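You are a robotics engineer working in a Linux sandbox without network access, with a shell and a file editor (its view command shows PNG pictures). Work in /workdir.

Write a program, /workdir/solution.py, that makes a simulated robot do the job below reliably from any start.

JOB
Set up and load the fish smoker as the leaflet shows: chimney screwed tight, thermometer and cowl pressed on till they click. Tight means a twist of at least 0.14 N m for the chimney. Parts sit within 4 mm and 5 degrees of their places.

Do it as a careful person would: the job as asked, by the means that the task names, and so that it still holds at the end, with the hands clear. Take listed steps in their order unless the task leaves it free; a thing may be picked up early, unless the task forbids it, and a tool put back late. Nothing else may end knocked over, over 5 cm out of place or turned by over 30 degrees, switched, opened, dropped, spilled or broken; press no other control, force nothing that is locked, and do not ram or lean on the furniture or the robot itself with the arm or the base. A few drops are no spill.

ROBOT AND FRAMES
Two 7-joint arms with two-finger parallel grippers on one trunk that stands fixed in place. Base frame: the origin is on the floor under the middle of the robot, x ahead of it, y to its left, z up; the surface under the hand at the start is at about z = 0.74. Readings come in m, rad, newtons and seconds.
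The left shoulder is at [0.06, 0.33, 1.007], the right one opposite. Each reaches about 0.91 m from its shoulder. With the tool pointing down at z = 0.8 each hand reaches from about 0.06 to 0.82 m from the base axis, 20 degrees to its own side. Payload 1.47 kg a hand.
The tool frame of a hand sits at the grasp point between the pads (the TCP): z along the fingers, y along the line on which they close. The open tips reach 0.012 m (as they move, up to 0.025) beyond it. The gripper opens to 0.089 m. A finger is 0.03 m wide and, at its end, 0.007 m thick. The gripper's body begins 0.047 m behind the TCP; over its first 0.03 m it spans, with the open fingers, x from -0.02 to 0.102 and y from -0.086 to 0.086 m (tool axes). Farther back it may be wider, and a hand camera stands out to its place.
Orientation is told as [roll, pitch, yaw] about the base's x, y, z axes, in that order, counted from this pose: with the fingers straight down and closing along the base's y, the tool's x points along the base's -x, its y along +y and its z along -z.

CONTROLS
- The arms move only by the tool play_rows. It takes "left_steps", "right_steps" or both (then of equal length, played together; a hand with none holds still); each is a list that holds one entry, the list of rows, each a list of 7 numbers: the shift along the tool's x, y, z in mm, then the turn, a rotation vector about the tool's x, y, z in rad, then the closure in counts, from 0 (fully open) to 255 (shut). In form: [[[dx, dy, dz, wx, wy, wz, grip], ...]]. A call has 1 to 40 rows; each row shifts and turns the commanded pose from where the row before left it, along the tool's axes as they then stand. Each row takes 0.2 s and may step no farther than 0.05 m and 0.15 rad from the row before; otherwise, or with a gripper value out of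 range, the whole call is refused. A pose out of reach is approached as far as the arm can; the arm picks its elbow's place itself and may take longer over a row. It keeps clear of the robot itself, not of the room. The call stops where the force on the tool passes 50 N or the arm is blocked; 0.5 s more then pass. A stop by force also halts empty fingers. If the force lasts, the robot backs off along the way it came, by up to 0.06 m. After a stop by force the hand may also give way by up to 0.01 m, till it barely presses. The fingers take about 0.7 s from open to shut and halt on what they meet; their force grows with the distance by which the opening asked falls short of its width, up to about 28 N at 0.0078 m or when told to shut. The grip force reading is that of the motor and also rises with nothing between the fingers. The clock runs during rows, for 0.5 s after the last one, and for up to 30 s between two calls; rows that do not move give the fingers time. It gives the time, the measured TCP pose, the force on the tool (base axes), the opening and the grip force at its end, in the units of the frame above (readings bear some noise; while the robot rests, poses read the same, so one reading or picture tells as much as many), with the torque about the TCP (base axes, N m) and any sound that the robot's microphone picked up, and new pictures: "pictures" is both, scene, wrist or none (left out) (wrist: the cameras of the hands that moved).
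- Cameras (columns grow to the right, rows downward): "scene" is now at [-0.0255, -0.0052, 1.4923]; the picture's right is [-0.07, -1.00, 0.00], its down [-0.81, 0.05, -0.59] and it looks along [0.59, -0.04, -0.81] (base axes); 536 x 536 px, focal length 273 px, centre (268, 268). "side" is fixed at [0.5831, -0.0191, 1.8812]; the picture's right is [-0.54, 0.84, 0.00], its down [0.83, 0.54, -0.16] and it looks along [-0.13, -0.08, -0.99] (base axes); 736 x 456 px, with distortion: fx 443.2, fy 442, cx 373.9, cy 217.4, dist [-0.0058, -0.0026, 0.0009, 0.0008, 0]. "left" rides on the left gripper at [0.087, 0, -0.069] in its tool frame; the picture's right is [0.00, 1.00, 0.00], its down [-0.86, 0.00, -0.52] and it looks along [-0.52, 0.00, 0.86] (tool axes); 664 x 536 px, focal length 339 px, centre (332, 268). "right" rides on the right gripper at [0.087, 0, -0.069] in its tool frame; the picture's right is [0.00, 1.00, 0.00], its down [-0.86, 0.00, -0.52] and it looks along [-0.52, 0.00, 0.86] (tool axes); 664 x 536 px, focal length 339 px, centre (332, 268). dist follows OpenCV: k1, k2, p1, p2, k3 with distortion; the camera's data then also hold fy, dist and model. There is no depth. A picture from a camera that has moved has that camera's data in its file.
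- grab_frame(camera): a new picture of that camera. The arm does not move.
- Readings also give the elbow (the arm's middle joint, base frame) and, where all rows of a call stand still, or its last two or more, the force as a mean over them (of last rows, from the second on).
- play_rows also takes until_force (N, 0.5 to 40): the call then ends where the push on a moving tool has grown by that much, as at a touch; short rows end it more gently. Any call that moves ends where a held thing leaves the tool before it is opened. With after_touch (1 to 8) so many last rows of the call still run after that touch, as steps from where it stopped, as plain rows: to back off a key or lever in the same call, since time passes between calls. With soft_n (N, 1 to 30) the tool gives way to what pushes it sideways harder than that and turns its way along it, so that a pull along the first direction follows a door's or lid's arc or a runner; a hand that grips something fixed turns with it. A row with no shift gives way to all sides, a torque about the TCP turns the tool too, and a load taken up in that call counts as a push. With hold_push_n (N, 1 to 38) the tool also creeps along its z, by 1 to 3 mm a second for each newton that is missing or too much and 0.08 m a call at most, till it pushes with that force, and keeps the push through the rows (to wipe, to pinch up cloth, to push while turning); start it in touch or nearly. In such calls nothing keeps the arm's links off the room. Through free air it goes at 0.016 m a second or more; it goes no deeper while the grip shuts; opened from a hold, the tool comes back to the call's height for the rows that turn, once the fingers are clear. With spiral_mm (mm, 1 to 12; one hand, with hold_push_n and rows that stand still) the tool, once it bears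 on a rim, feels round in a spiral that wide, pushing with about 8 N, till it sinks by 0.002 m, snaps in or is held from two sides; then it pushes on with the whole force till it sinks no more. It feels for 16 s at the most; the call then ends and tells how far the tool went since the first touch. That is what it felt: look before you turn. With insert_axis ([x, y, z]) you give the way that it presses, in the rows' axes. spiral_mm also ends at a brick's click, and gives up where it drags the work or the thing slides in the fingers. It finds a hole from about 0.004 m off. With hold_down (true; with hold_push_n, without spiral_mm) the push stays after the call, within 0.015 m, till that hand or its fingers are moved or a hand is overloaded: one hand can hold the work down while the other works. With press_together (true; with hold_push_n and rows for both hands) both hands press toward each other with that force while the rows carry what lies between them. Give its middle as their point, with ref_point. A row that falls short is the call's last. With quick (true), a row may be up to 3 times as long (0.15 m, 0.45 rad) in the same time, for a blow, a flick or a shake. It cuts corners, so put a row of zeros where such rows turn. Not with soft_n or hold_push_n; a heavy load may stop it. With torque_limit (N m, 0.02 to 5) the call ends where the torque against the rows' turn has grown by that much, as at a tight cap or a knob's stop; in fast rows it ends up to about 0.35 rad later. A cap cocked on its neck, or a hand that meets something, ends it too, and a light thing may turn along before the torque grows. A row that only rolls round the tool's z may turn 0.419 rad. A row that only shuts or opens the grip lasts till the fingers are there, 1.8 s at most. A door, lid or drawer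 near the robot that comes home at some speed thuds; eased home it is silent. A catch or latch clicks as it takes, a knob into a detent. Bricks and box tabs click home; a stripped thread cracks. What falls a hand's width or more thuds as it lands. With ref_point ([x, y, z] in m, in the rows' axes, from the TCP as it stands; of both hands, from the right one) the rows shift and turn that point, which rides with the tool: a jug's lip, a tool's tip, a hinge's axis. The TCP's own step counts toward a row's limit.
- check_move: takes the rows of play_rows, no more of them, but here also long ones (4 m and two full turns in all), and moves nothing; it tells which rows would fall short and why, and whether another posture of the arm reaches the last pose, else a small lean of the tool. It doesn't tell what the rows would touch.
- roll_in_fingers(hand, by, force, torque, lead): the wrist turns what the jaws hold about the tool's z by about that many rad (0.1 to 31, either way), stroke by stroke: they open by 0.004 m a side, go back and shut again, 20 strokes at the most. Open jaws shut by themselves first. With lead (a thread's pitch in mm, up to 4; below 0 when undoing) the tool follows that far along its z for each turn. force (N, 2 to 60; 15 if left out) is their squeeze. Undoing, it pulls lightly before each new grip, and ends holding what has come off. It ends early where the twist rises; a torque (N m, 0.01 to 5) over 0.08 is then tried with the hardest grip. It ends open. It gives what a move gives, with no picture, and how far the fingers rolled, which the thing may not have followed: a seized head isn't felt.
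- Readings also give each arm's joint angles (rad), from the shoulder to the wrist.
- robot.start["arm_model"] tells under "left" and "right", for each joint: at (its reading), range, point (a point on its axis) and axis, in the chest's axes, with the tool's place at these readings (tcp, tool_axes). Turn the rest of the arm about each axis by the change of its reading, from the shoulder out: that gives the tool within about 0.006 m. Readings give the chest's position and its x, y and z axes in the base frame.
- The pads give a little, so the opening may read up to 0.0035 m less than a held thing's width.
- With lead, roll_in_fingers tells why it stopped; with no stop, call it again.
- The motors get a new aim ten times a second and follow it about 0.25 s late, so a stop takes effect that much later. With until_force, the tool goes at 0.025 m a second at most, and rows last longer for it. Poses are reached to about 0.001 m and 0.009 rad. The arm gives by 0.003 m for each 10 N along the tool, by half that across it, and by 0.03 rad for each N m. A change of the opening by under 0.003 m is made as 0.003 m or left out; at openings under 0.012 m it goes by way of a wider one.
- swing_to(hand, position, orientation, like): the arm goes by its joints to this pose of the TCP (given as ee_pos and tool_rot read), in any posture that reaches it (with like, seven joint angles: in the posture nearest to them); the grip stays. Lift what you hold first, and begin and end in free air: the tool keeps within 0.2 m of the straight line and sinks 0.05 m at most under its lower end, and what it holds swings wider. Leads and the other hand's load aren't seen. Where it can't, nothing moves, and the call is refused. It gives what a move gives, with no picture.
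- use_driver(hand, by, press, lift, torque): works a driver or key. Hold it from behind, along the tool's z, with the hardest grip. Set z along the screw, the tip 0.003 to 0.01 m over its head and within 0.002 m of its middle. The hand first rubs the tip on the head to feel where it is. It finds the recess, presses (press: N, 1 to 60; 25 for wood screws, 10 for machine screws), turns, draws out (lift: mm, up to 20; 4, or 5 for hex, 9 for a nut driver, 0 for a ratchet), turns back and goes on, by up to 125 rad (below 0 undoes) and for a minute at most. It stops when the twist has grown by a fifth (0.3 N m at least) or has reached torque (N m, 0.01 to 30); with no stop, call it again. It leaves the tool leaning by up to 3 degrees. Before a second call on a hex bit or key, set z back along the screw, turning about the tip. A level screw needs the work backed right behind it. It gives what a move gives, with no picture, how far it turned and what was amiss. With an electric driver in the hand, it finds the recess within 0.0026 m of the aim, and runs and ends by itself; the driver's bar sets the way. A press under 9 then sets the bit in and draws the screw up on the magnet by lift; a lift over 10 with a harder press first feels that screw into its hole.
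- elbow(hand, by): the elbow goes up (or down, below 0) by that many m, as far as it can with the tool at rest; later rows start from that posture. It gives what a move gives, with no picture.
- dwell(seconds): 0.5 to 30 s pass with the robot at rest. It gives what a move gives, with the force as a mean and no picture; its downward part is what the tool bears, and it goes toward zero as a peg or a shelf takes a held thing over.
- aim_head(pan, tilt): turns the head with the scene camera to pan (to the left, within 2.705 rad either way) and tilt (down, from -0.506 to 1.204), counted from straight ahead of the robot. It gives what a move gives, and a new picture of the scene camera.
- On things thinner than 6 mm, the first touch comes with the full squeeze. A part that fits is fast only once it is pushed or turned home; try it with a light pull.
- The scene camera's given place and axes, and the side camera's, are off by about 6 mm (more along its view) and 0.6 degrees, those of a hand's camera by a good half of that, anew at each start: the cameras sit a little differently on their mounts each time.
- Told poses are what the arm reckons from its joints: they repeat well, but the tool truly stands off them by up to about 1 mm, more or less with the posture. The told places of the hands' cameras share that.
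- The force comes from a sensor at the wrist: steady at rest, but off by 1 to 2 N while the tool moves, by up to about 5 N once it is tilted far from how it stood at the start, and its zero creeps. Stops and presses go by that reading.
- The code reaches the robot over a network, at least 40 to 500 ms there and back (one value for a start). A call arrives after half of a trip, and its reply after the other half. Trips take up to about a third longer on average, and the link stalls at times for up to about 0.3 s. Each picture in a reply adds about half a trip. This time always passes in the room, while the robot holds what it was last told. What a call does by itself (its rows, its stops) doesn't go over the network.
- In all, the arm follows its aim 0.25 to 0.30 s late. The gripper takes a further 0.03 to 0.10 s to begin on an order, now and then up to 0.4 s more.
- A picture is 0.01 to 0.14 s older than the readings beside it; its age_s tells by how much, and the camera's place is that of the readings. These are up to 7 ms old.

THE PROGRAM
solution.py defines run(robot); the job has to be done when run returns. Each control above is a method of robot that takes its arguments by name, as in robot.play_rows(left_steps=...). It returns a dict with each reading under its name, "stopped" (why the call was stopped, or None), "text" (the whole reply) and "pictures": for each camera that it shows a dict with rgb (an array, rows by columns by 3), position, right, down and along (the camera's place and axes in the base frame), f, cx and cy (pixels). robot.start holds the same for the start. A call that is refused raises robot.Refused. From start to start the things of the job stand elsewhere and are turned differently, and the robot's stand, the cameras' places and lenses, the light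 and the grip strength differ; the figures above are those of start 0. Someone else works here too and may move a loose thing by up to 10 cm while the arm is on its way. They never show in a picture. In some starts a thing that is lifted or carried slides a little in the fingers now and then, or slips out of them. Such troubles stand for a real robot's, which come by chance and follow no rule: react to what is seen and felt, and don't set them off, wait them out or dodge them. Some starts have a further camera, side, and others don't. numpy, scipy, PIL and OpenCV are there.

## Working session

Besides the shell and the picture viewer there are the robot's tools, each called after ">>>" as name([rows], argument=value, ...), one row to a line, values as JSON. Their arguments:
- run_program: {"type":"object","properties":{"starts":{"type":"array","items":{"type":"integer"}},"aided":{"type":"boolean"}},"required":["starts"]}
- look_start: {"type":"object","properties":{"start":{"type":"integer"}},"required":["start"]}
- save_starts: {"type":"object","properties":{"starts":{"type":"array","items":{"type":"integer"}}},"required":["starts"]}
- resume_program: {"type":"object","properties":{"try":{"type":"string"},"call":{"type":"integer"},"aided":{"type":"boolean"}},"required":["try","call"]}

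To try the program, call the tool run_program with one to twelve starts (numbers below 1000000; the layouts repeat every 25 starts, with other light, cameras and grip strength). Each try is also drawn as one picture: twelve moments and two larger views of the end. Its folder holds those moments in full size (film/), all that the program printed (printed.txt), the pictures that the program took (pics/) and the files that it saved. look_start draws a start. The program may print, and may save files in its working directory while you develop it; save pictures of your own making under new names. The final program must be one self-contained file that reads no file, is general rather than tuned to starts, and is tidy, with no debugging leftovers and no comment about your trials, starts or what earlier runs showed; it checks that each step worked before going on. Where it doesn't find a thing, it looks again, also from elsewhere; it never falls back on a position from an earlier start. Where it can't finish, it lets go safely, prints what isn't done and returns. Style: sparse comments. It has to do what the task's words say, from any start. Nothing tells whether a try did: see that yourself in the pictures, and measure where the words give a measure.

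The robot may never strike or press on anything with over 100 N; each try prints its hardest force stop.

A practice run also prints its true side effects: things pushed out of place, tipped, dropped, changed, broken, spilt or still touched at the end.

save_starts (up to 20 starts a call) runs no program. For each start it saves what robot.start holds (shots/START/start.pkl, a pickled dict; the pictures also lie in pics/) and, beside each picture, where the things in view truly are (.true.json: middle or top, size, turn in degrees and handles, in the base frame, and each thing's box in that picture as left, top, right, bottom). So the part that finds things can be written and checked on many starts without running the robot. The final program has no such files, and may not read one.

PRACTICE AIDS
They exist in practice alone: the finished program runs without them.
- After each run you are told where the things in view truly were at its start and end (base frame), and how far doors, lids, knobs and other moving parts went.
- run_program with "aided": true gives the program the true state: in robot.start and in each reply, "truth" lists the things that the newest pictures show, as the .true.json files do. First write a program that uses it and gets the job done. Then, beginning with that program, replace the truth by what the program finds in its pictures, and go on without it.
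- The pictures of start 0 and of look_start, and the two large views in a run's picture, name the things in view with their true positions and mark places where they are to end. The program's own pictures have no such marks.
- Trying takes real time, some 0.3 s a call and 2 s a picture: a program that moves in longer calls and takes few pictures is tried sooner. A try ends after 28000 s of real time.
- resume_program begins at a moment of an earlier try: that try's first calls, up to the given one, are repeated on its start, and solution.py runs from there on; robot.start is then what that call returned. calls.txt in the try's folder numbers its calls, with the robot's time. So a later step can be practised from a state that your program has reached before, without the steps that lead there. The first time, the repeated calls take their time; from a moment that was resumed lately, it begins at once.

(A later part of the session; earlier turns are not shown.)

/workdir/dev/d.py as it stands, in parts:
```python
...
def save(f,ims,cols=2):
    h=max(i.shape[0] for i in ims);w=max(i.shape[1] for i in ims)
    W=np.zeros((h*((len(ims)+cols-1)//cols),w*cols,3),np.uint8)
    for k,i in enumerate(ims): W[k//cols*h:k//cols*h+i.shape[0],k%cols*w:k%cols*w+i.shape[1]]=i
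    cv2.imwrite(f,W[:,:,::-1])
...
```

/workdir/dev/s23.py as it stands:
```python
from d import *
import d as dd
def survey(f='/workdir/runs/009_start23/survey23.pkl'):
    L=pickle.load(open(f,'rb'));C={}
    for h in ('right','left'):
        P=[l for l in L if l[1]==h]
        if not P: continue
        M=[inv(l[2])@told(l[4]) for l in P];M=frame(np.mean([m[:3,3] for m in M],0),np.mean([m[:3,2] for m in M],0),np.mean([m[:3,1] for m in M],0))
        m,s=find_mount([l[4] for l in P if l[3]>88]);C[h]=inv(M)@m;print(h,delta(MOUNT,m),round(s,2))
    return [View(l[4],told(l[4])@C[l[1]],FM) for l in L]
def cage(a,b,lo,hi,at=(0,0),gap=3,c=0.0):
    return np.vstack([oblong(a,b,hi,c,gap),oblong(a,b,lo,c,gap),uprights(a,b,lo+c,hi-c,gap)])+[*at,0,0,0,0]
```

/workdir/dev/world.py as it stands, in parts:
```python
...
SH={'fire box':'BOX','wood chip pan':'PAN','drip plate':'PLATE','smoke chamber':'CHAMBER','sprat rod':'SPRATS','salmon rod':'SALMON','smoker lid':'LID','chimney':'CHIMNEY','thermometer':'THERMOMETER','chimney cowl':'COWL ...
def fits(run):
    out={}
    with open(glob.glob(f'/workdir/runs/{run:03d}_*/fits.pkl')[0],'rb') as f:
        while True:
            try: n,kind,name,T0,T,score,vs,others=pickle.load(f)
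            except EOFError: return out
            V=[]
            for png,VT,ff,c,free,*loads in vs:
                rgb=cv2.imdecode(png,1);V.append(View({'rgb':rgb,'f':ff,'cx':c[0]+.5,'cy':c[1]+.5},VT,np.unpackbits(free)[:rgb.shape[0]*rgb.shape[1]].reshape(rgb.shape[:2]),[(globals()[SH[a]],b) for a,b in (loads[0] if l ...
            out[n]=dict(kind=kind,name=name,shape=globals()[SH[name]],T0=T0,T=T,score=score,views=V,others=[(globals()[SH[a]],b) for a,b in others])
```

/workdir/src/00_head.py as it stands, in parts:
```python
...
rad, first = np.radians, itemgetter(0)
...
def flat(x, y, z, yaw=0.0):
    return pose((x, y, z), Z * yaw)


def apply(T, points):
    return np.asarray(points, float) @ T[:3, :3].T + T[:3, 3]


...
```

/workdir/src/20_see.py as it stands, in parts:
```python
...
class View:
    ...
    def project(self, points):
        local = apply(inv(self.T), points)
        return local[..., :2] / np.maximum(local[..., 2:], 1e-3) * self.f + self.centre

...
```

View /tmp/a.png

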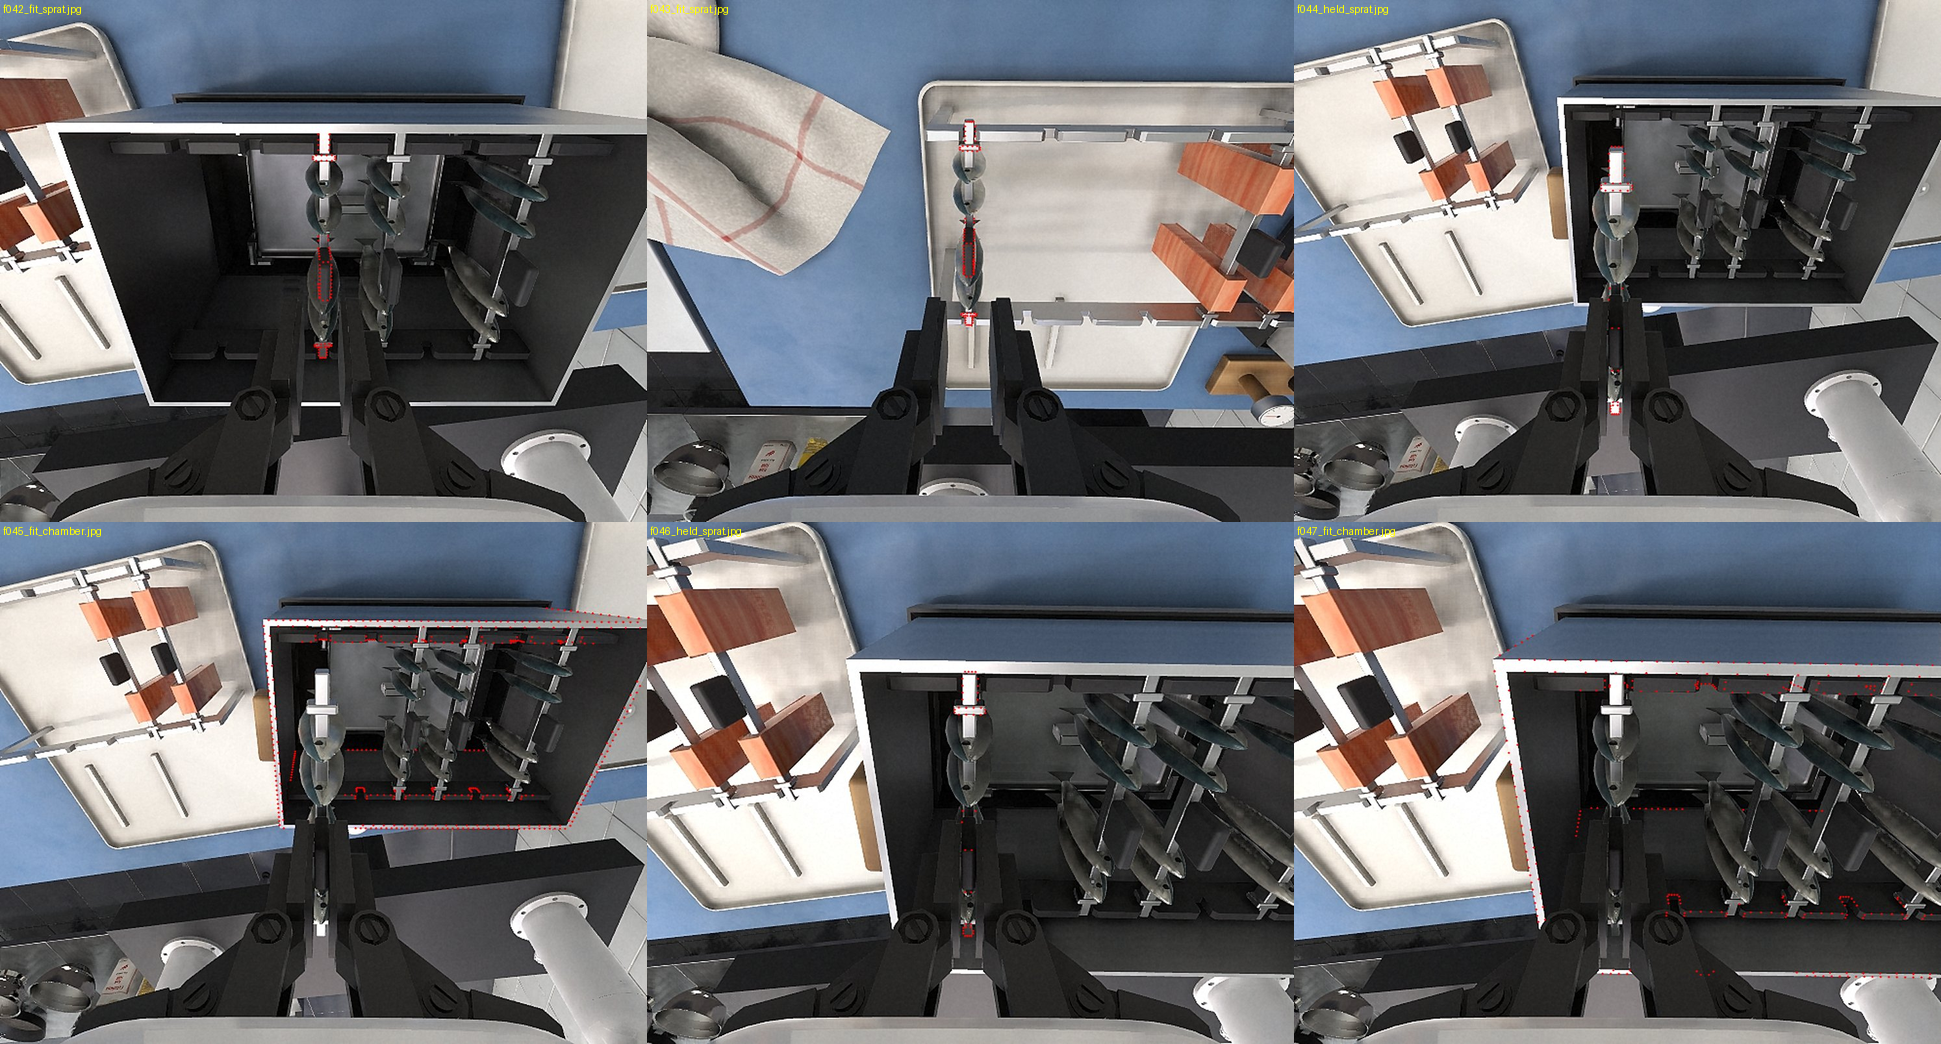

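```bash
cd /workdir/dev; cat > t1.py <<'E'
from world import *
from s23 import survey
V=survey();F=fits(14)
def zoom(v,p,w=60,h=60,sc=6):
    c=v.project(np.array(p,float)).astype(int);x0,y0=max(c[0]-w,0),max(c[1]-h,0)
    return cv2.resize((255*(v.rgb[y0:y0+2*h,x0:x0+2*w]/255)**0.7).astype(np.uint8),None,fx=sc,fy=sc,interpolation=cv2.INTER_CUBIC)
T=flat(537.4,229.6,840.5,rad(-86.2))
ims=[zoom(V[35],apply(T,(0,-58,0)),80,80,3),zoom(V[30],apply(T,(0,-58,0)),40,40,6),zoom(V[30],apply(T,(0,0,10)),40,40,6),zoom(V[31],apply(T,(0,0,10)),40,40,6)]
f=F[46];ims+=[zoom(f['views'][0],apply(f['T'],(0,s*58,0)),48,48,5) for s in (1,-1)]
f=F[44];ims+=[zoom(f['views'][0],apply(f['T'],(0,s*58,0)),48,48,5) for s in (1,-1)]
save('/tmp/a.png',ims,4)
E
python t1.py
```

```text
right [-0.87  1.02 -1.06  0.03 -0.19  0.2 ] 0.85
left [ 1.85  0.29 -5.2  -0.25  0.29  0.27] 0.88Traceback (most recent call last):
  File "/workdir/dev/t1.py", line 9, in <module>
    f=F[46];ims+=[zoom(f['views'][0],apply(f['T'],(0,s*58,0)),48,48,5) for s in (1,-1)]
      ~^^^^
KeyError: 46
```

View /tmp/a.png

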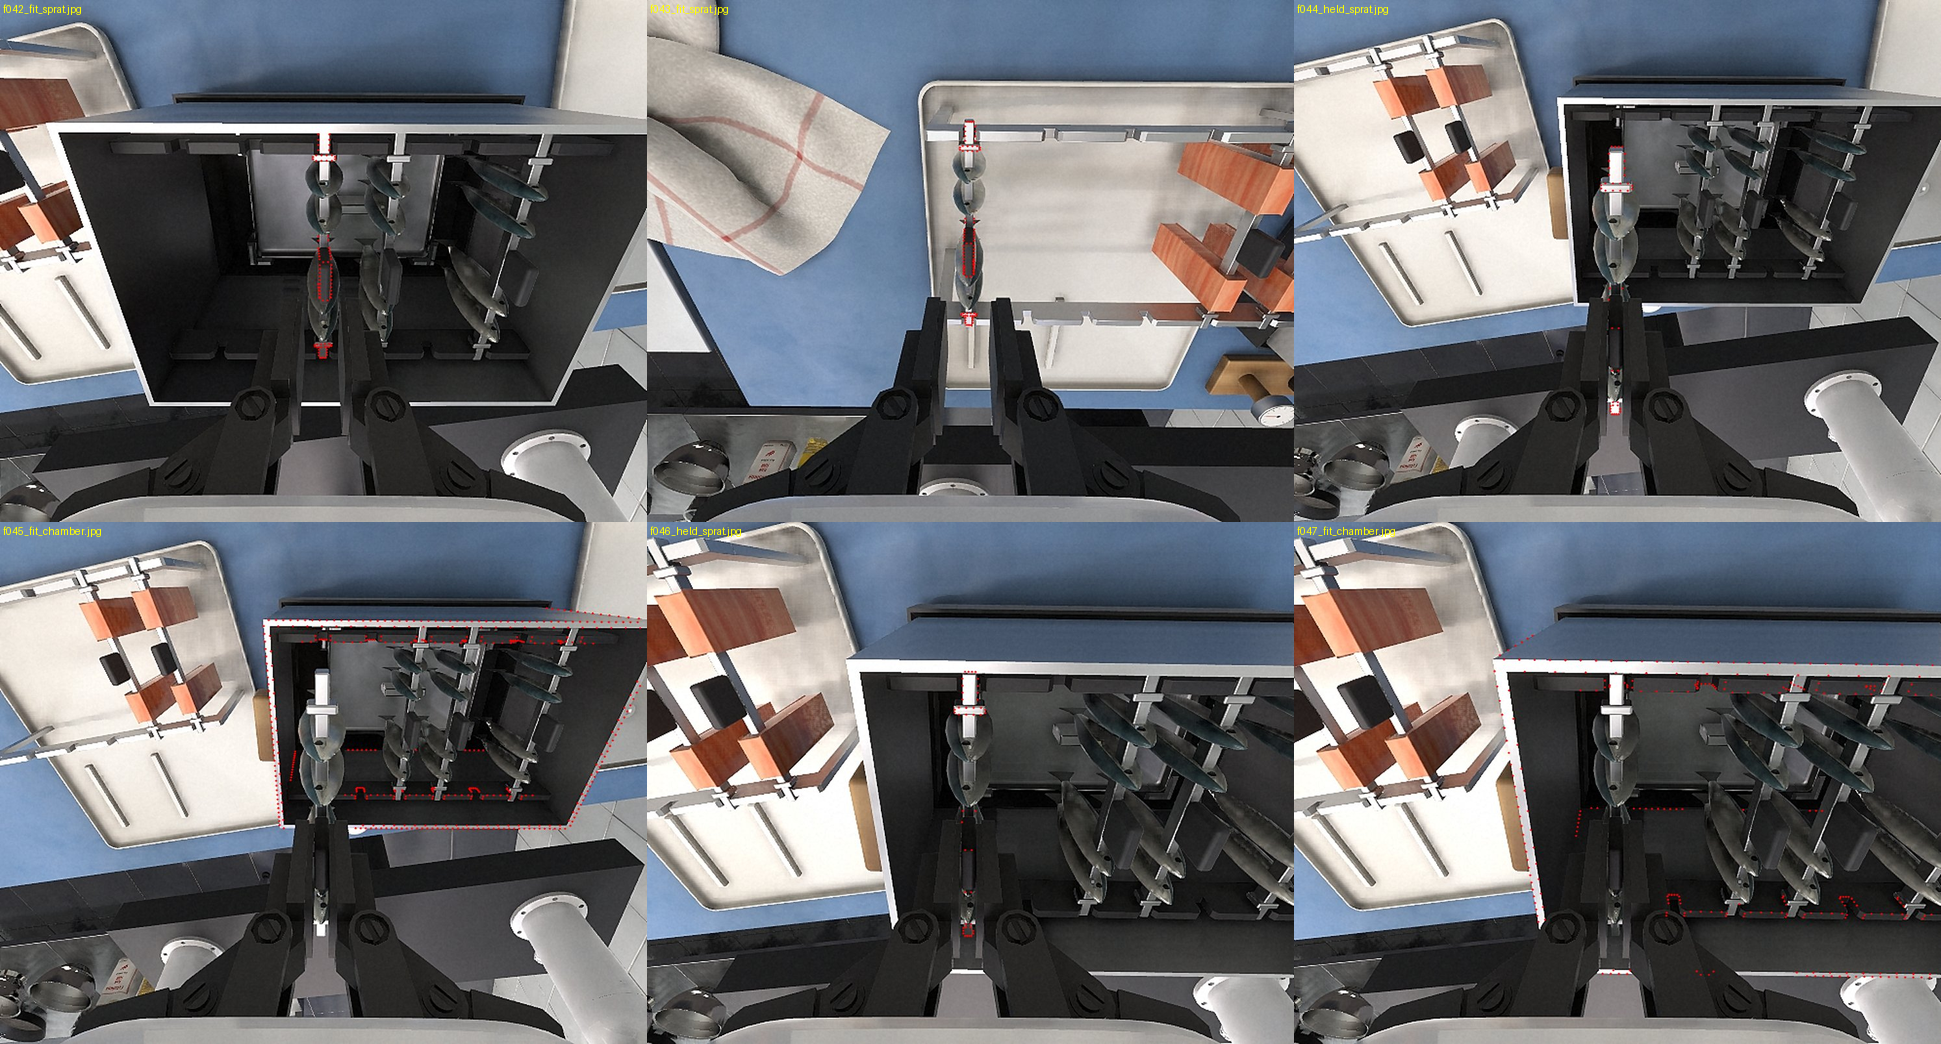

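```bash
cd /workdir/dev; sed -i "s/def fits(run):/def fits(run,start='*'):/; s/{run:03d}_\*\/fits/{run:03d}_start{start}\/fits/" world.py; sed -i 's/fits(14)/fits(14,10)/' t1.py; python t1.py && cp /tmp/a.png /tmp/b.png
```

```text
right [-0.87  1.02 -1.06  0.03 -0.19  0.2 ] 0.85
left [ 1.85  0.29 -5.2  -0.25  0.29  0.27] 0.88
```

View /tmp/b.png

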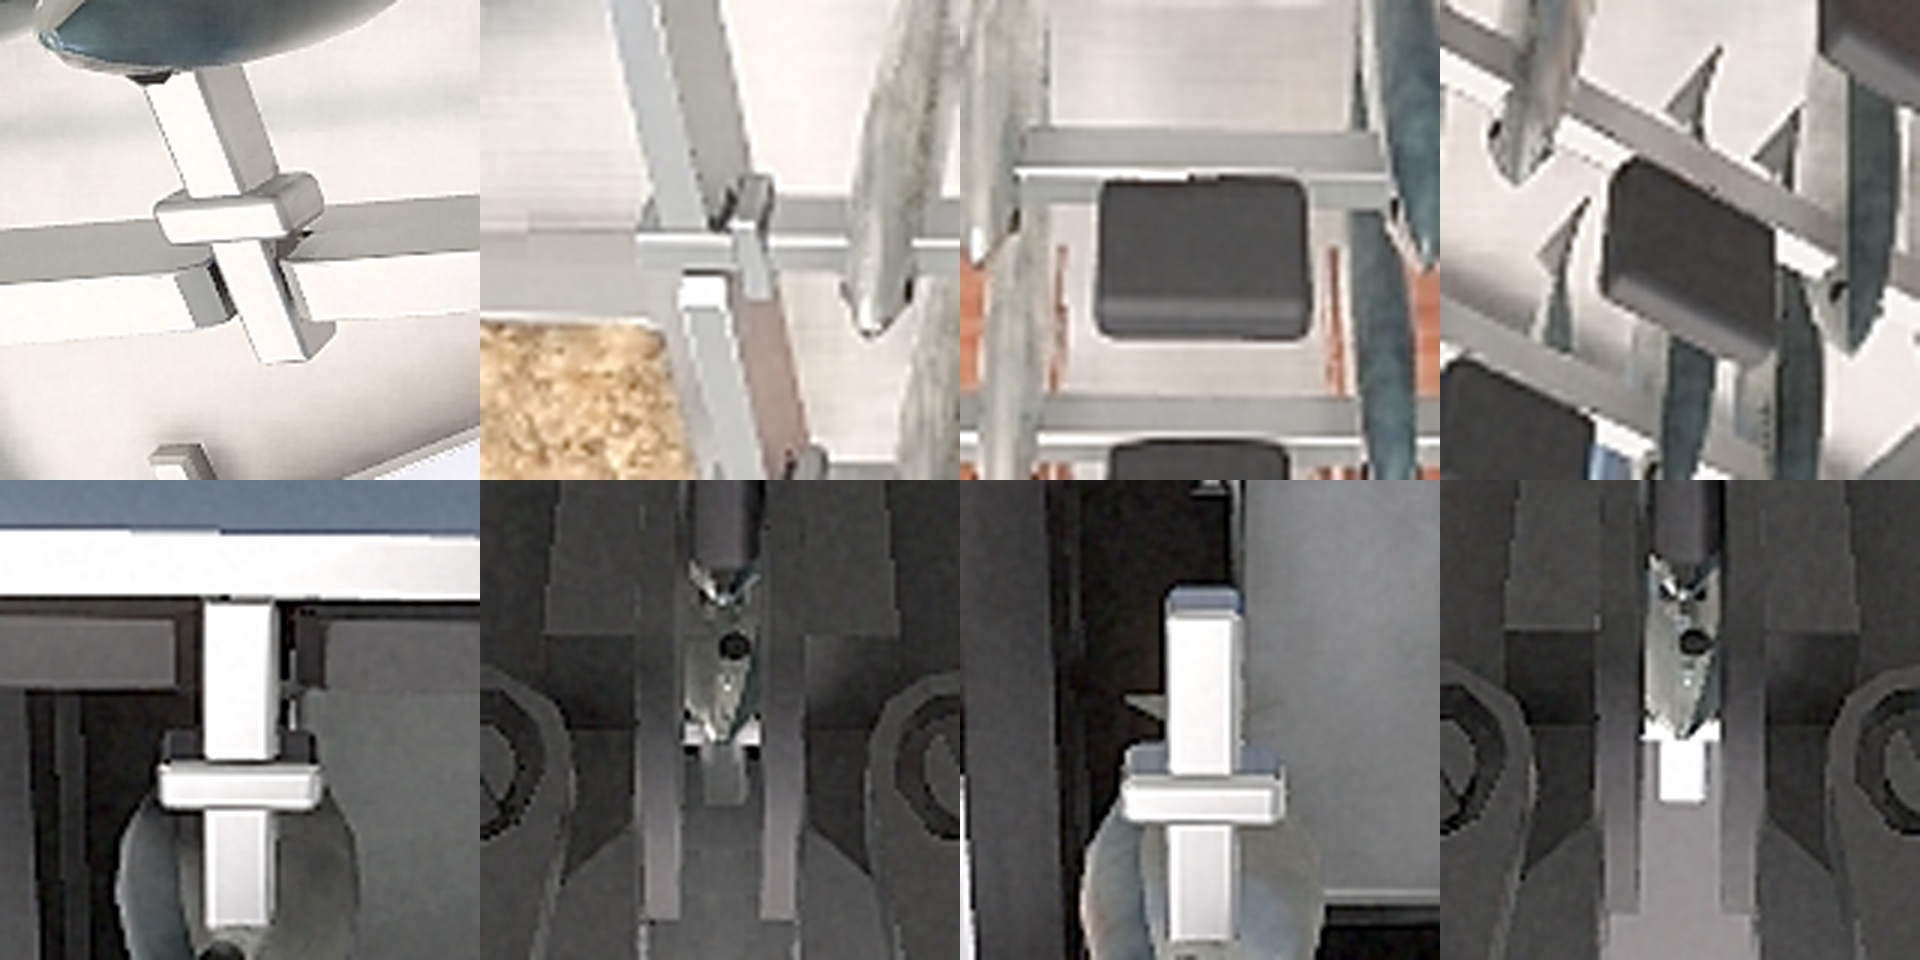

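```bash
cd /workdir && ls -la . src dev runs && cat mk.sh && wc -l src/*.py dev/*.py
```

```text
.:
total 96
drwxr-xr-x  8 agent agent  4096 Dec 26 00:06 .
drwxr-xr-x 22 root  root   4096 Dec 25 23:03 ..
drwxr-xr-x  2 agent agent  4096 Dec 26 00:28 dev
-rwxr-xr-x  1 agent agent   268 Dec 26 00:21 mk.sh
drwxr-xr-x  3 agent agent  4096 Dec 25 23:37 pics
drwxr-xr-x 15 agent agent  4096 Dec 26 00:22 runs
drwxr-xr-x 30 agent agent  4096 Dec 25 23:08 shots
-rw-r--r--  1 agent agent   275 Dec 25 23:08 show.py
-rw-r--r--  1 agent agent 50194 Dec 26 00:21 solution.py
drwxr-xr-x  2 agent agent  4096 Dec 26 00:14 src
drwxr-xr-x  3 agent agent  4096 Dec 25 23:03 start0

dev:
total 124
drwxr-xr-x 2 agent agent 4096 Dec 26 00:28 .
drwxr-xr-x 8 agent agent 4096 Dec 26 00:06 ..
-rw-r--r-- 1 agent agent  256 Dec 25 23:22 C10r.npy
-rw-r--r-- 1 agent agent  256 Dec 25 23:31 C23l.npy
-rw-r--r-- 1 agent agent  256 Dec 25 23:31 C23r.npy
-rw-r--r-- 1 agent agent 2507 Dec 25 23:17 ba.py
-rw-r--r-- 1 agent agent 1612 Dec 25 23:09 base.py
-rw-r--r-- 1 agent agent  818 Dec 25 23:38 c1.py
-rw-r--r-- 1 agent agent  432 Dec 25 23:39 c2.py
-rw-r--r-- 1 agent agent  630 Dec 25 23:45 c3.py
-rw-r--r-- 1 agent agent 4676 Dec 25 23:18 cal10r.pkl
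-rw-r--r-- 1 agent agent 5215 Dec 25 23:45 d.py
-rw-r--r-- 1 agent agent 4443 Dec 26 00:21 dbg.py
-rw-r--r-- 1 agent agent  443 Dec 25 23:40 fingerP.pkl
-rw-r--r-- 1 agent agent  932 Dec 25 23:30 m_box.py
-rw-r--r-- 1 agent agent  463 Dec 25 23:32 m_fin.py
-rw-r--r-- 1 agent agent  602 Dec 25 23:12 mont.py
-rw-r--r-- 1 agent agent  794 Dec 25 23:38 mount23.pkl
-rw-r--r-- 1 agent agent  676 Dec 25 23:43 s23.py
-rw-r--r-- 1 agent agent 1398 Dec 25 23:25 survey.py
-rw-r--r-- 1 agent agent  700 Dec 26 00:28 t1.py
-rw-r--r-- 1 agent agent  679 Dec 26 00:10 t2.py
-rw-r--r-- 1 agent agent  827 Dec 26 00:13 t3.py
-rw-r--r-- 1 agent agent 7882 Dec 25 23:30 vis.py
-rw-r--r-- 1 agent agent 2484 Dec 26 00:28 world.py
-rw-r--r-- 1 agent agent 1246 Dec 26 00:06 x1.py
-rw-r--r-- 1 agent agent  737 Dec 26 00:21 x2.py

runs:
total 60
drwxr-xr-x 15 agent agent 4096 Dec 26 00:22 .
drwxr-xr-x  8 agent agent 4096 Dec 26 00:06 ..
drwxr-xr-x  3 agent agent 4096 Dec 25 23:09 003_start10
drwxr-xr-x  4 agent agent 4096 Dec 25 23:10 004_start10
drwxr-xr-x  4 agent agent 4096 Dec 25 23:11 005_start23
drwxr-xr-x  4 agent agent 4096 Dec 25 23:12 006_start23
drwxr-xr-x  4 agent agent 4096 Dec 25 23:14 007_start10
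drwxr-xr-x  4 agent agent 4096 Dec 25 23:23 008_start10
drwxr-xr-x  4 agent agent 4096 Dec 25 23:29 009_start23
drwxr-xr-x  4 agent agent 4096 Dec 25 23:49 010_start23
drwxr-xr-x  4 agent agent 4096 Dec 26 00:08 011_start22
drwxr-xr-x  4 agent agent 4096 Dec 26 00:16 012_start10
drwxr-xr-x  4 agent agent 4096 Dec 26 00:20 013_start10
drwxr-xr-x  4 agent agent 4096 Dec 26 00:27 014_start10
drwxr-xr-x  4 agent agent 4096 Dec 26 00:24 014_start23

src:
total 68
drwxr-xr-x 2 agent agent  4096 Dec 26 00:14 .
drwxr-xr-x 8 agent agent  4096 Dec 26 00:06 ..
-rw-r--r-- 1 agent agent  2132 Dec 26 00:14 00_head.py
-rw-r--r-- 1 agent agent 10340 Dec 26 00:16 20_see.py
-rw-r--r-- 1 agent agent  2598 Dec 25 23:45 25_search.py
-rw-r--r-- 1 agent agent  3551 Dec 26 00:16 30_gripper.py
-rw-r--r-- 1 agent agent  6135 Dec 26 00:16 35_arm.py
-rw-r--r-- 1 agent agent  7135 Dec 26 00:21 40_parts.py
-rw-r--r-- 1 agent agent  2196 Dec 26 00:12 60_plan.py
-rw-r--r-- 1 agent agent  5478 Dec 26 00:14 70_job.py
-rw-r--r-- 1 agent agent  5449 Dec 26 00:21 80_work.py
#!/bin/bash
# mk.sh [extra dev files] ; CK=path embeds a checkpoint
cat /workdir/src/*.py "$@" > /workdir/solution.py
if [ -n "$CK" ]; then echo "CK='$(base64 -w0 $CK)'" >> /workdir/solution.py; fi
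python -c "import ast;ast.parse(open('/workdir/solution.py').read())"
   87 src/00_head.py
  216 src/20_see.py
   55 src/25_search.py
   70 src/30_gripper.py
  131 src/35_arm.py
  128 src/40_parts.py
   48 src/60_plan.py
   96 src/70_job.py
  133 src/80_work.py
   50 dev/ba.py
   30 dev/base.py
   15 dev/c1.py
    6 dev/c2.py
    9 dev/c3.py
   92 dev/d.py
   73 dev/dbg.py
   16 dev/m_box.py
   10 dev/m_fin.py
   13 dev/mont.py
   12 dev/s23.py
   28 dev/survey.py
   11 dev/t1.py
   12 dev/t2.py
   13 dev/t3.py
  127 dev/vis.py
   42 dev/world.py
   15 dev/x1.py
   13 dev/x2.py
 1551 total
```

```bash
cd /workdir && cat src/00_head.py src/20_see.py src/25_search.py
```

```text
"""Sets up and loads the fish smoker. Lengths are in mm, poses are 4 x 4 matrices in the base frame."""
import itertools
from operator import itemgetter

import cv2
import numpy as np
from numpy.linalg import inv, norm
from scipy.optimize import linear_sum_assignment
from scipy.spatial.transform import Rotation

X, Y, Z = np.eye(3)
DOWN = np.diag([-1.0, 1.0, -1.0])
TABLE = 740.0
rad, first = np.radians, itemgetter(0)


class Trouble(Exception):
    """A step did not work and may be tried again."""


class Missing(Trouble):
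    def __init__(self, part):
        super().__init__(f"the {part.name} is not where it was")
        self.part = part


# ---------------------------------------------------------------- poses

def pose(p=(0, 0, 0), turn=(0, 0, 0)):
    T = np.eye(4)
    T[:3, :3] = turn if np.ndim(turn) == 2 else Rotation.from_rotvec(turn).as_matrix()
    T[:3, 3] = p
    return T


def flat(x, y, z, yaw=0.0):
    return pose((x, y, z), Z * yaw)


def apply(T, points):
    return np.asarray(points, float) @ T[:3, :3].T + T[:3, 3]


def shifted(T, by):
    return pose(by) @ T


def rotvec(R):
    return Rotation.from_matrix(R[..., :3, :3]).as_rotvec()


def unit(v):
    return np.asarray(v, float) / (norm(v, axis=-1, keepdims=True) + 1e-12)


def angle(a, b):
    return float(np.arccos(np.clip(unit(a) @ unit(b), -1, 1)))


def wrap(a):
    return (a + np.pi) % (2 * np.pi) - np.pi


def yaw_of(T):
    return float(np.arctan2(T[1, 0], T[0, 0]))


def frame(p, z, y):
    """Pose at p with the given z axis and a y axis as near to y as can be."""
    z = unit(z)
    x = unit(np.cross(y, z))
    return pose(p, np.array([x, np.cross(z, x), z]).T)


def along(p, z):
    return frame(p, z, Y if abs(unit(z)[1]) < 0.9 else X)


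def tool(p, yaw, lean=0.0):
    """Tool pose with the camera on the side that yaw points to; lean > 0 points the fingers that way."""
    return flat(*p, yaw + np.pi) @ pose(turn=Y * lean) @ pose(turn=DOWN)


def tip_reach(opening):
    """How far the finger tips stand beyond the TCP; they swing on 55 mm links."""
    return np.sqrt(55.0 ** 2 - (opening / 2 - 9.0) ** 2) - 30.0



# ---------------------------------------------------------------- shapes

def line(a, b, gap=5.0):
    """Edge samples: rows of a point and a direction."""
    a, b = np.array(a, float), np.array(b, float)
    n = max(2, int(norm(b - a) / gap))
    return np.c_[a + np.outer((np.arange(n) + 0.5) / n, b - a), np.tile(unit(b - a), (n, 1))]


def oblong(a, b, z, corner=0.0, gap=5.0, at=(0, 0)):
    sides = [line((corner - a, s * b, z), (a - corner, s * b, z), gap) for s in (1, -1)]
    sides += [line((s * a, corner - b, z), (s * a, b - corner, z), gap) for s in (1, -1)]
    return np.vstack(sides) + [*at, 0, 0, 0, 0]


def uprights(a, b, low, high, gap=5.0):
    return mirrored(line((a, b, low), (a, b, high), gap))


def ring(r, z, n=24, at=(0, 0)):
    a = np.arange(n) * 2 * np.pi / n
    return np.c_[at[0] + r * np.cos(a), at[1] + r * np.sin(a), np.full(n, z), -np.sin(a), np.cos(a), np.zeros(n)]


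def mirrored(edges):
    return np.vstack([edges * [x, y, 1, x, y, 1] for x in (1, -1) for y in (1, -1)])


def block(a, b, low, high, at=(0, 0)):
    return [[at[0] - a, at[1] - b, low], [at[0] + a, at[1] + b, high]]


def walls(a, b, thick, low, high):
    return ([block(a, thick / 2, low, high, (0, s * (b - thick / 2))) for s in (1, -1)]
            + [block(thick / 2, b, low, high, (s * (a - thick / 2), 0)) for s in (1, -1)])


class Shape:
    """Sharp edges to look for, and blocks that fill the body."""

    def __init__(self, edges, blocks):
        self.edges = np.vstack(edges)
        self.blocks = np.array(blocks, float)
        self.bounds = self.blocks[:, 0].min(0), self.blocks[:, 1].max(0)

    def skin(self):
        """Points on the edges of the blocks, as balls without size."""
        points = np.vstack([grid(*[np.linspace(a, b, 2 + int((b - a) / 30)) for a, b in box.T]) for box in self.blocks])
        return np.c_[points, np.zeros(len(points))]

    def outline(self, eye):
        return self.edges

    def hides(self, points, eye):
        way = (eye - points + 1e-9)[:, None]
        t = [(side - points[:, None]) / way for side in (self.blocks[:, 0] + 0.4, self.blocks[:, 1] - 0.4)]
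        enter, leave = np.minimum(*t).max(2), np.maximum(*t).min(2)
        return ((leave > enter) & (leave > 0) & (enter < 1)).any(1)

    def distance(self, points):
        out = np.maximum(self.blocks[:, 0] - points[..., None, :], points[..., None, :] - self.blocks[:, 1])
        return (norm(np.maximum(out, 0), axis=-1) + np.minimum(out.max(-1), 0)).min(-1)


class Round(Shape):
    """A turned part: stacked cylinders (radius, low, high) and circular edges (radius, height)."""

    def __init__(self, stack, rings):
        super().__init__([ring(r, z, int(8 + 1.3 * r)) for r, z in rings], [block(r, r, *z) for r, *z in stack])
        self.stack = np.array(stack, float)
        self.flanks = np.vstack([line((r, 0, low), (r, 0, high), 3) for r, low, high in stack if high - low > 3])

    def outline(self, eye):
        r, z = self.flanks[:, 0], self.flanks[:, 2]
        spread = np.arccos(np.minimum(r / (norm(eye[:2]) + 1e-9), 1))
        sides = [np.arctan2(eye[1], eye[0]) + s * spread for s in (1, -1)]
        return np.vstack([self.edges] + [np.c_[r * np.cos(a), r * np.sin(a), z, self.flanks[:, 3:]] for a in sides])

    def hides(self, points, eye):
        steps = np.arange(1, 50, 1.5)[:, None]
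        return (self.distance(points[:, None] + unit(eye - points)[:, None] * steps) < -0.3).any(1)

    def distance(self, points):
        r, z = norm(points[..., :2], axis=-1)[..., None], points[..., 2:]
        side, end = r - self.stack[:, 0], np.maximum(self.stack[:, 1] - z, z - self.stack[:, 2])
        return (np.hypot(np.maximum(side, 0), np.maximum(end, 0)) + np.minimum(np.maximum(side, end), 0)).min(-1)


# ---------------------------------------------------------------- pictures

def sample(image, pixels):
    flat_list = np.ascontiguousarray(pixels.reshape(len(pixels), -1, 2), np.float32)
    values = cv2.remap(image, flat_list, None, cv2.INTER_LINEAR, borderMode=cv2.BORDER_REPLICATE)
    return values.reshape(pixels.shape[:-1] + image.shape[2:])


class View:
    """A picture, the camera's pose, the pixels that the gripper leaves free, and what it held (shape, pose)."""

    def __init__(self, picture, T, free=None, loads=()):
        self.rgb, self.T, self.f, self.loads = picture["rgb"], T, picture["f"], loads
        self.centre = np.array([picture["cx"], picture["cy"]]) - 0.5
        self.smooth = cv2.GaussianBlur(self.rgb.astype(np.float32), (0, 0), 0.7)
        self.free = np.ones(self.rgb.shape[:2], np.uint8) if free is None else free.copy()
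        self.free[:4] = self.free[-4:] = self.free[:, :4] = self.free[:, -4:] = 0

    @property
    def eye(self):
        return self.T[:3, 3]

    def project(self, points):
        local = apply(inv(self.T), points)
        return local[..., :2] / np.maximum(local[..., 2:], 1e-3) * self.f + self.centre

    def sees(self, pixels):
        return sample(self.free, np.clip(pixels, -9, 9999)) > 0

    def on_level(self, pixels, z):
        pixels = np.asarray(pixels, float)
        ray = np.concatenate([(pixels - self.centre) / self.f, np.ones_like(pixels[..., :1])], -1) @ self.T[:3, :3].T
        return self.eye + ray * (z - self.eye[2]) / np.minimum(ray[..., 2:], -1e-3)

    def trace(self, shape, T, others=()):
        """The shape's visible edge samples: points, pixels and normals in the picture."""
        eye = apply(inv(T), self.eye)
        edges = shape.outline(eye)
        points = apply(T, edges[:, :3])
        pixels = self.project(points)
        tangent = self.project(apply(T, edges[:, :3] + edges[:, 3:])) - pixels
        seen = self.sees(pixels) & (norm(np.cross(edges[:, 3:], unit(eye - edges[:, :3])), axis=1) > 0.25)
        seen[seen] = ~shape.hides(edges[seen, :3], eye)
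        for other, U in [*others, *[load for load in self.loads if load[0] is not shape]]:
            seen[seen] = ~other.hides(apply(inv(U), points[seen]), apply(inv(U), self.eye))
        return edges[seen, :3], pixels[seen], unit(tangent[seen, ::-1] * [-1, 1])

    def contrast(self, pixels, normals, reach):
        """Edge strength across each sample, in half pixels from -reach to reach."""
        across = np.arange(-reach - 0.5, reach + 0.6, 0.5)[:, None, None] * normals[:, None, None]
        aside = np.array([-2.0, -1, 0, 1, 2])[:, None] * (normals[:, ::-1] * [-1, 1])[:, None, None]
        strip = sample(self.smooth, pixels[:, None, None] + across + aside)
        profile = strip.mean(2)
        slant = norm(strip[:, 1:-1, 3] - strip[:, 1:-1, 1], axis=2) / 2
        return np.maximum(norm(profile[:, 2:] - profile[:, :-2], axis=2) - slant, 0) / np.sqrt(3)

    def slopes(self, T, points, normals):
        """Pixels that the samples move along their normals for each mm and degree that the shape moves."""
        to_camera = inv(self.T) @ T
        local = apply(to_camera, points)
        rate = np.c_[normals, -np.sum(normals * local[:, :2], 1) / local[:, 2]] * self.f / local[:, 2:]
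        rate = rate @ to_camera[:3, :3]
        return np.c_[rate, np.cross(points, rate) * rad(1)]


def nudged(T, step):
    return T @ pose(step[:3], rad(step[3:]))


def gather(views, shape, T, pivot, reach, others):
    slopes, strength = [np.zeros((0, 6))], [np.zeros((0, 4 * reach + 1))]
    for view in views:
        points, pixels, normals = view.trace(shape, T @ inv(pivot), others)
        if len(points):
            slopes.append(view.slopes(T, apply(inv(pivot), points), normals))
            strength.append(view.contrast(pixels, normals, reach))
    return np.vstack(slopes), np.vstack(strength)


def peaks(strength, width):
    """Offset in pixels and weight of the edge nearest to each sample."""
    offsets = (np.arange(strength.shape[1]) - strength.shape[1] // 2)[1:-1] / 2
    a, b, c = strength[:, :-2], strength[:, 1:-1], strength[:, 2:]
    merit = ((b >= a) & (b > c)) * b / (b + 5) * np.exp(-0.5 * (offsets / width) ** 2)
    at = np.arange(len(b)), merit.argmax(1)
    return offsets[at[1]] + 0.25 * (a - c)[at] / np.minimum((a - 2 * b + c)[at], -1e-6), merit[at]


def search(slopes, strength, spread):
    """The step within the spread that lays most samples on edges."""
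    rng = np.random.default_rng(0)
    merit, middle = (strength / (strength + 6)).astype(np.float32), strength.shape[1] // 2
    rows = np.arange(len(merit)) * merit.shape[1]
    steps = rng.uniform(-1, 1, (2500, 6)) * spread
    steps[0] = 0
    for blur, keep, scatter in ((3, 40, 0.22), (2, 25, 0.12), (1, 12, 0.06), (0.5, 5, 0.03), (0.5, 1, 0)):
        soft = cv2.GaussianBlur(merit, (15, 1), blur).ravel()
        at = np.clip(np.rint(2 * steps @ slopes.T) + middle, 0, 2 * middle).astype(int)
        best = steps[np.argsort(-soft[rows + at].sum(1))[:keep]]
        steps = np.vstack([best, np.repeat(best, 30, 0) + rng.normal(0, scatter, (30 * keep, 6)) * spread])
        steps = np.clip(steps, -1.2 * spread, 1.2 * spread)
    return best[0]


def fit(views, shape, T, spread, others=(), pivot=np.eye(4)):
    """Lays the shape's edges on those in the pictures. The spread tells how far the guess may be off, in mm
    and degrees along the axes of the pivot. Gives the pose and the share of the edges that were found."""
    spread, start = np.array(spread, float), T @ pivot
    slopes, _ = gather(views, shape, start, pivot, 1, others)
    if len(slopes) < 12:
        return T, 0.0
    reach = int(np.clip(np.percentile(norm(slopes * spread, axis=1), 90) * 1.3 + 2, 3, 45))
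    slopes, strength = gather(views, shape, start, pivot, reach, others)
    some = slice(None, None, 1 + len(slopes) // 700)
    total = search(slopes[some], strength[some], spread)
    for width in (1.6, 1.2, 0.9, 0.9):
        slopes, strength = gather(views, shape, nudged(start, total), pivot, 4, others)
        if len(slopes) < 12:
            return T, 0.0
        offsets, merit = peaks(strength, width)
        step, stiff = np.zeros(6), 0.1 / (spread + 1e-4) ** 2
        for _ in range(4):
            weighted = slopes.T * merit / (1 + ((offsets - slopes @ step) / 0.6) ** 2)
            step = np.linalg.solve(weighted @ slopes + np.diag(stiff), weighted @ offsets - stiff * total)
        total = total + step
    return nudged(start, total) @ inv(pivot), float(merit.mean())


# ---------------------------------------------------------------- searching

BINS = 12


def edge_maps(smooth, tolerance):
    """For each direction, how near a clean edge of that direction is to each pixel."""
    gx, gy = [cv2.Sobel(smooth, -1, *d) / 4 for d in ((1, 0), (0, 1))]
    xx, xy, yy = [cv2.GaussianBlur(cv2.transform(g, np.full((1, 3), 1 / 3)), (0, 0), 0.8)
                  for g in (gx * gx, gx * gy, gy * gy)]
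    strength, twice = np.hypot(xx - yy, 2 * xy) ** 0.5, np.arctan2(2 * xy, xx - yy)
    strength = strength ** 2 / (strength ** 2 + 50)
    disc = cv2.getStructuringElement(cv2.MORPH_ELLIPSE, (2 * (tolerance // 2) + 1,) * 2)
    maps = np.array([cv2.GaussianBlur(cv2.dilate(strength * np.maximum(np.cos(twice - a), 0) ** 4, disc), (0, 0),
                                      0.4 * tolerance) for a in np.arange(BINS, dtype=np.float32) * 2 * np.pi / BINS])
    return maps - maps.mean(0)


def bins(normals):
    return np.rint(np.arctan2(normals[:, 1], normals[:, 0]) / np.pi * BINS).astype(int) % BINS


def directions(n):
    z, a = 1 - (2 * np.arange(n) + 1) / n, np.arange(n) * np.pi * (3 - 5 ** 0.5)
    return np.c_[np.sqrt(1 - z * z) * np.cos(a), np.sqrt(1 - z * z) * np.sin(a), z]


def grid(*axes):
    return np.stack(np.meshgrid(*axes, indexing="ij"), -1).reshape(-1, len(axes))


def guess_round(views, shape, centre, reach, axes, keep):
    """The likeliest poses of a turned part near the centre, over the given directions of its axis."""
    shifts = grid(*[np.arange(-(r // 3), r // 3 + 1) * 3.0 for r in reach])
    scores, count = np.zeros((len(axes), len(shifts))), np.zeros((len(axes), 1))
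    poses = [along(centre, axis) for axis in axes]
    for view in views:
        if not view.sees(view.project(centre[None]))[0]:
            continue
        scale = view.f / norm(view.eye - centre)
        maps = edge_maps(view.smooth, int(np.ceil(2 * scale))) * view.free
        moves = view.project(centre + shifts) - view.project(centre)
        for i, T in enumerate(poses):
            _, pixels, normals = view.trace(shape, T)
            at = np.clip(np.rint(pixels[:, None] + moves).astype(int), 0, np.array(maps.shape[:0:-1]) - 1)
            scores[i] += maps[bins(normals)[:, None], at[..., 1], at[..., 0]].sum(0)
            count[i] += len(pixels)
    scores /= np.sqrt((count + 1) * (count.mean() + 1))
    found = []
    for i in np.argsort(-scores.max(1)):
        if len(found) < keep and all(angle(axes[i], T[:3, 2]) > rad(25) for T in found):
            found.append(shifted(poses[i], shifts[scores[i].argmax()]))
    return found
```

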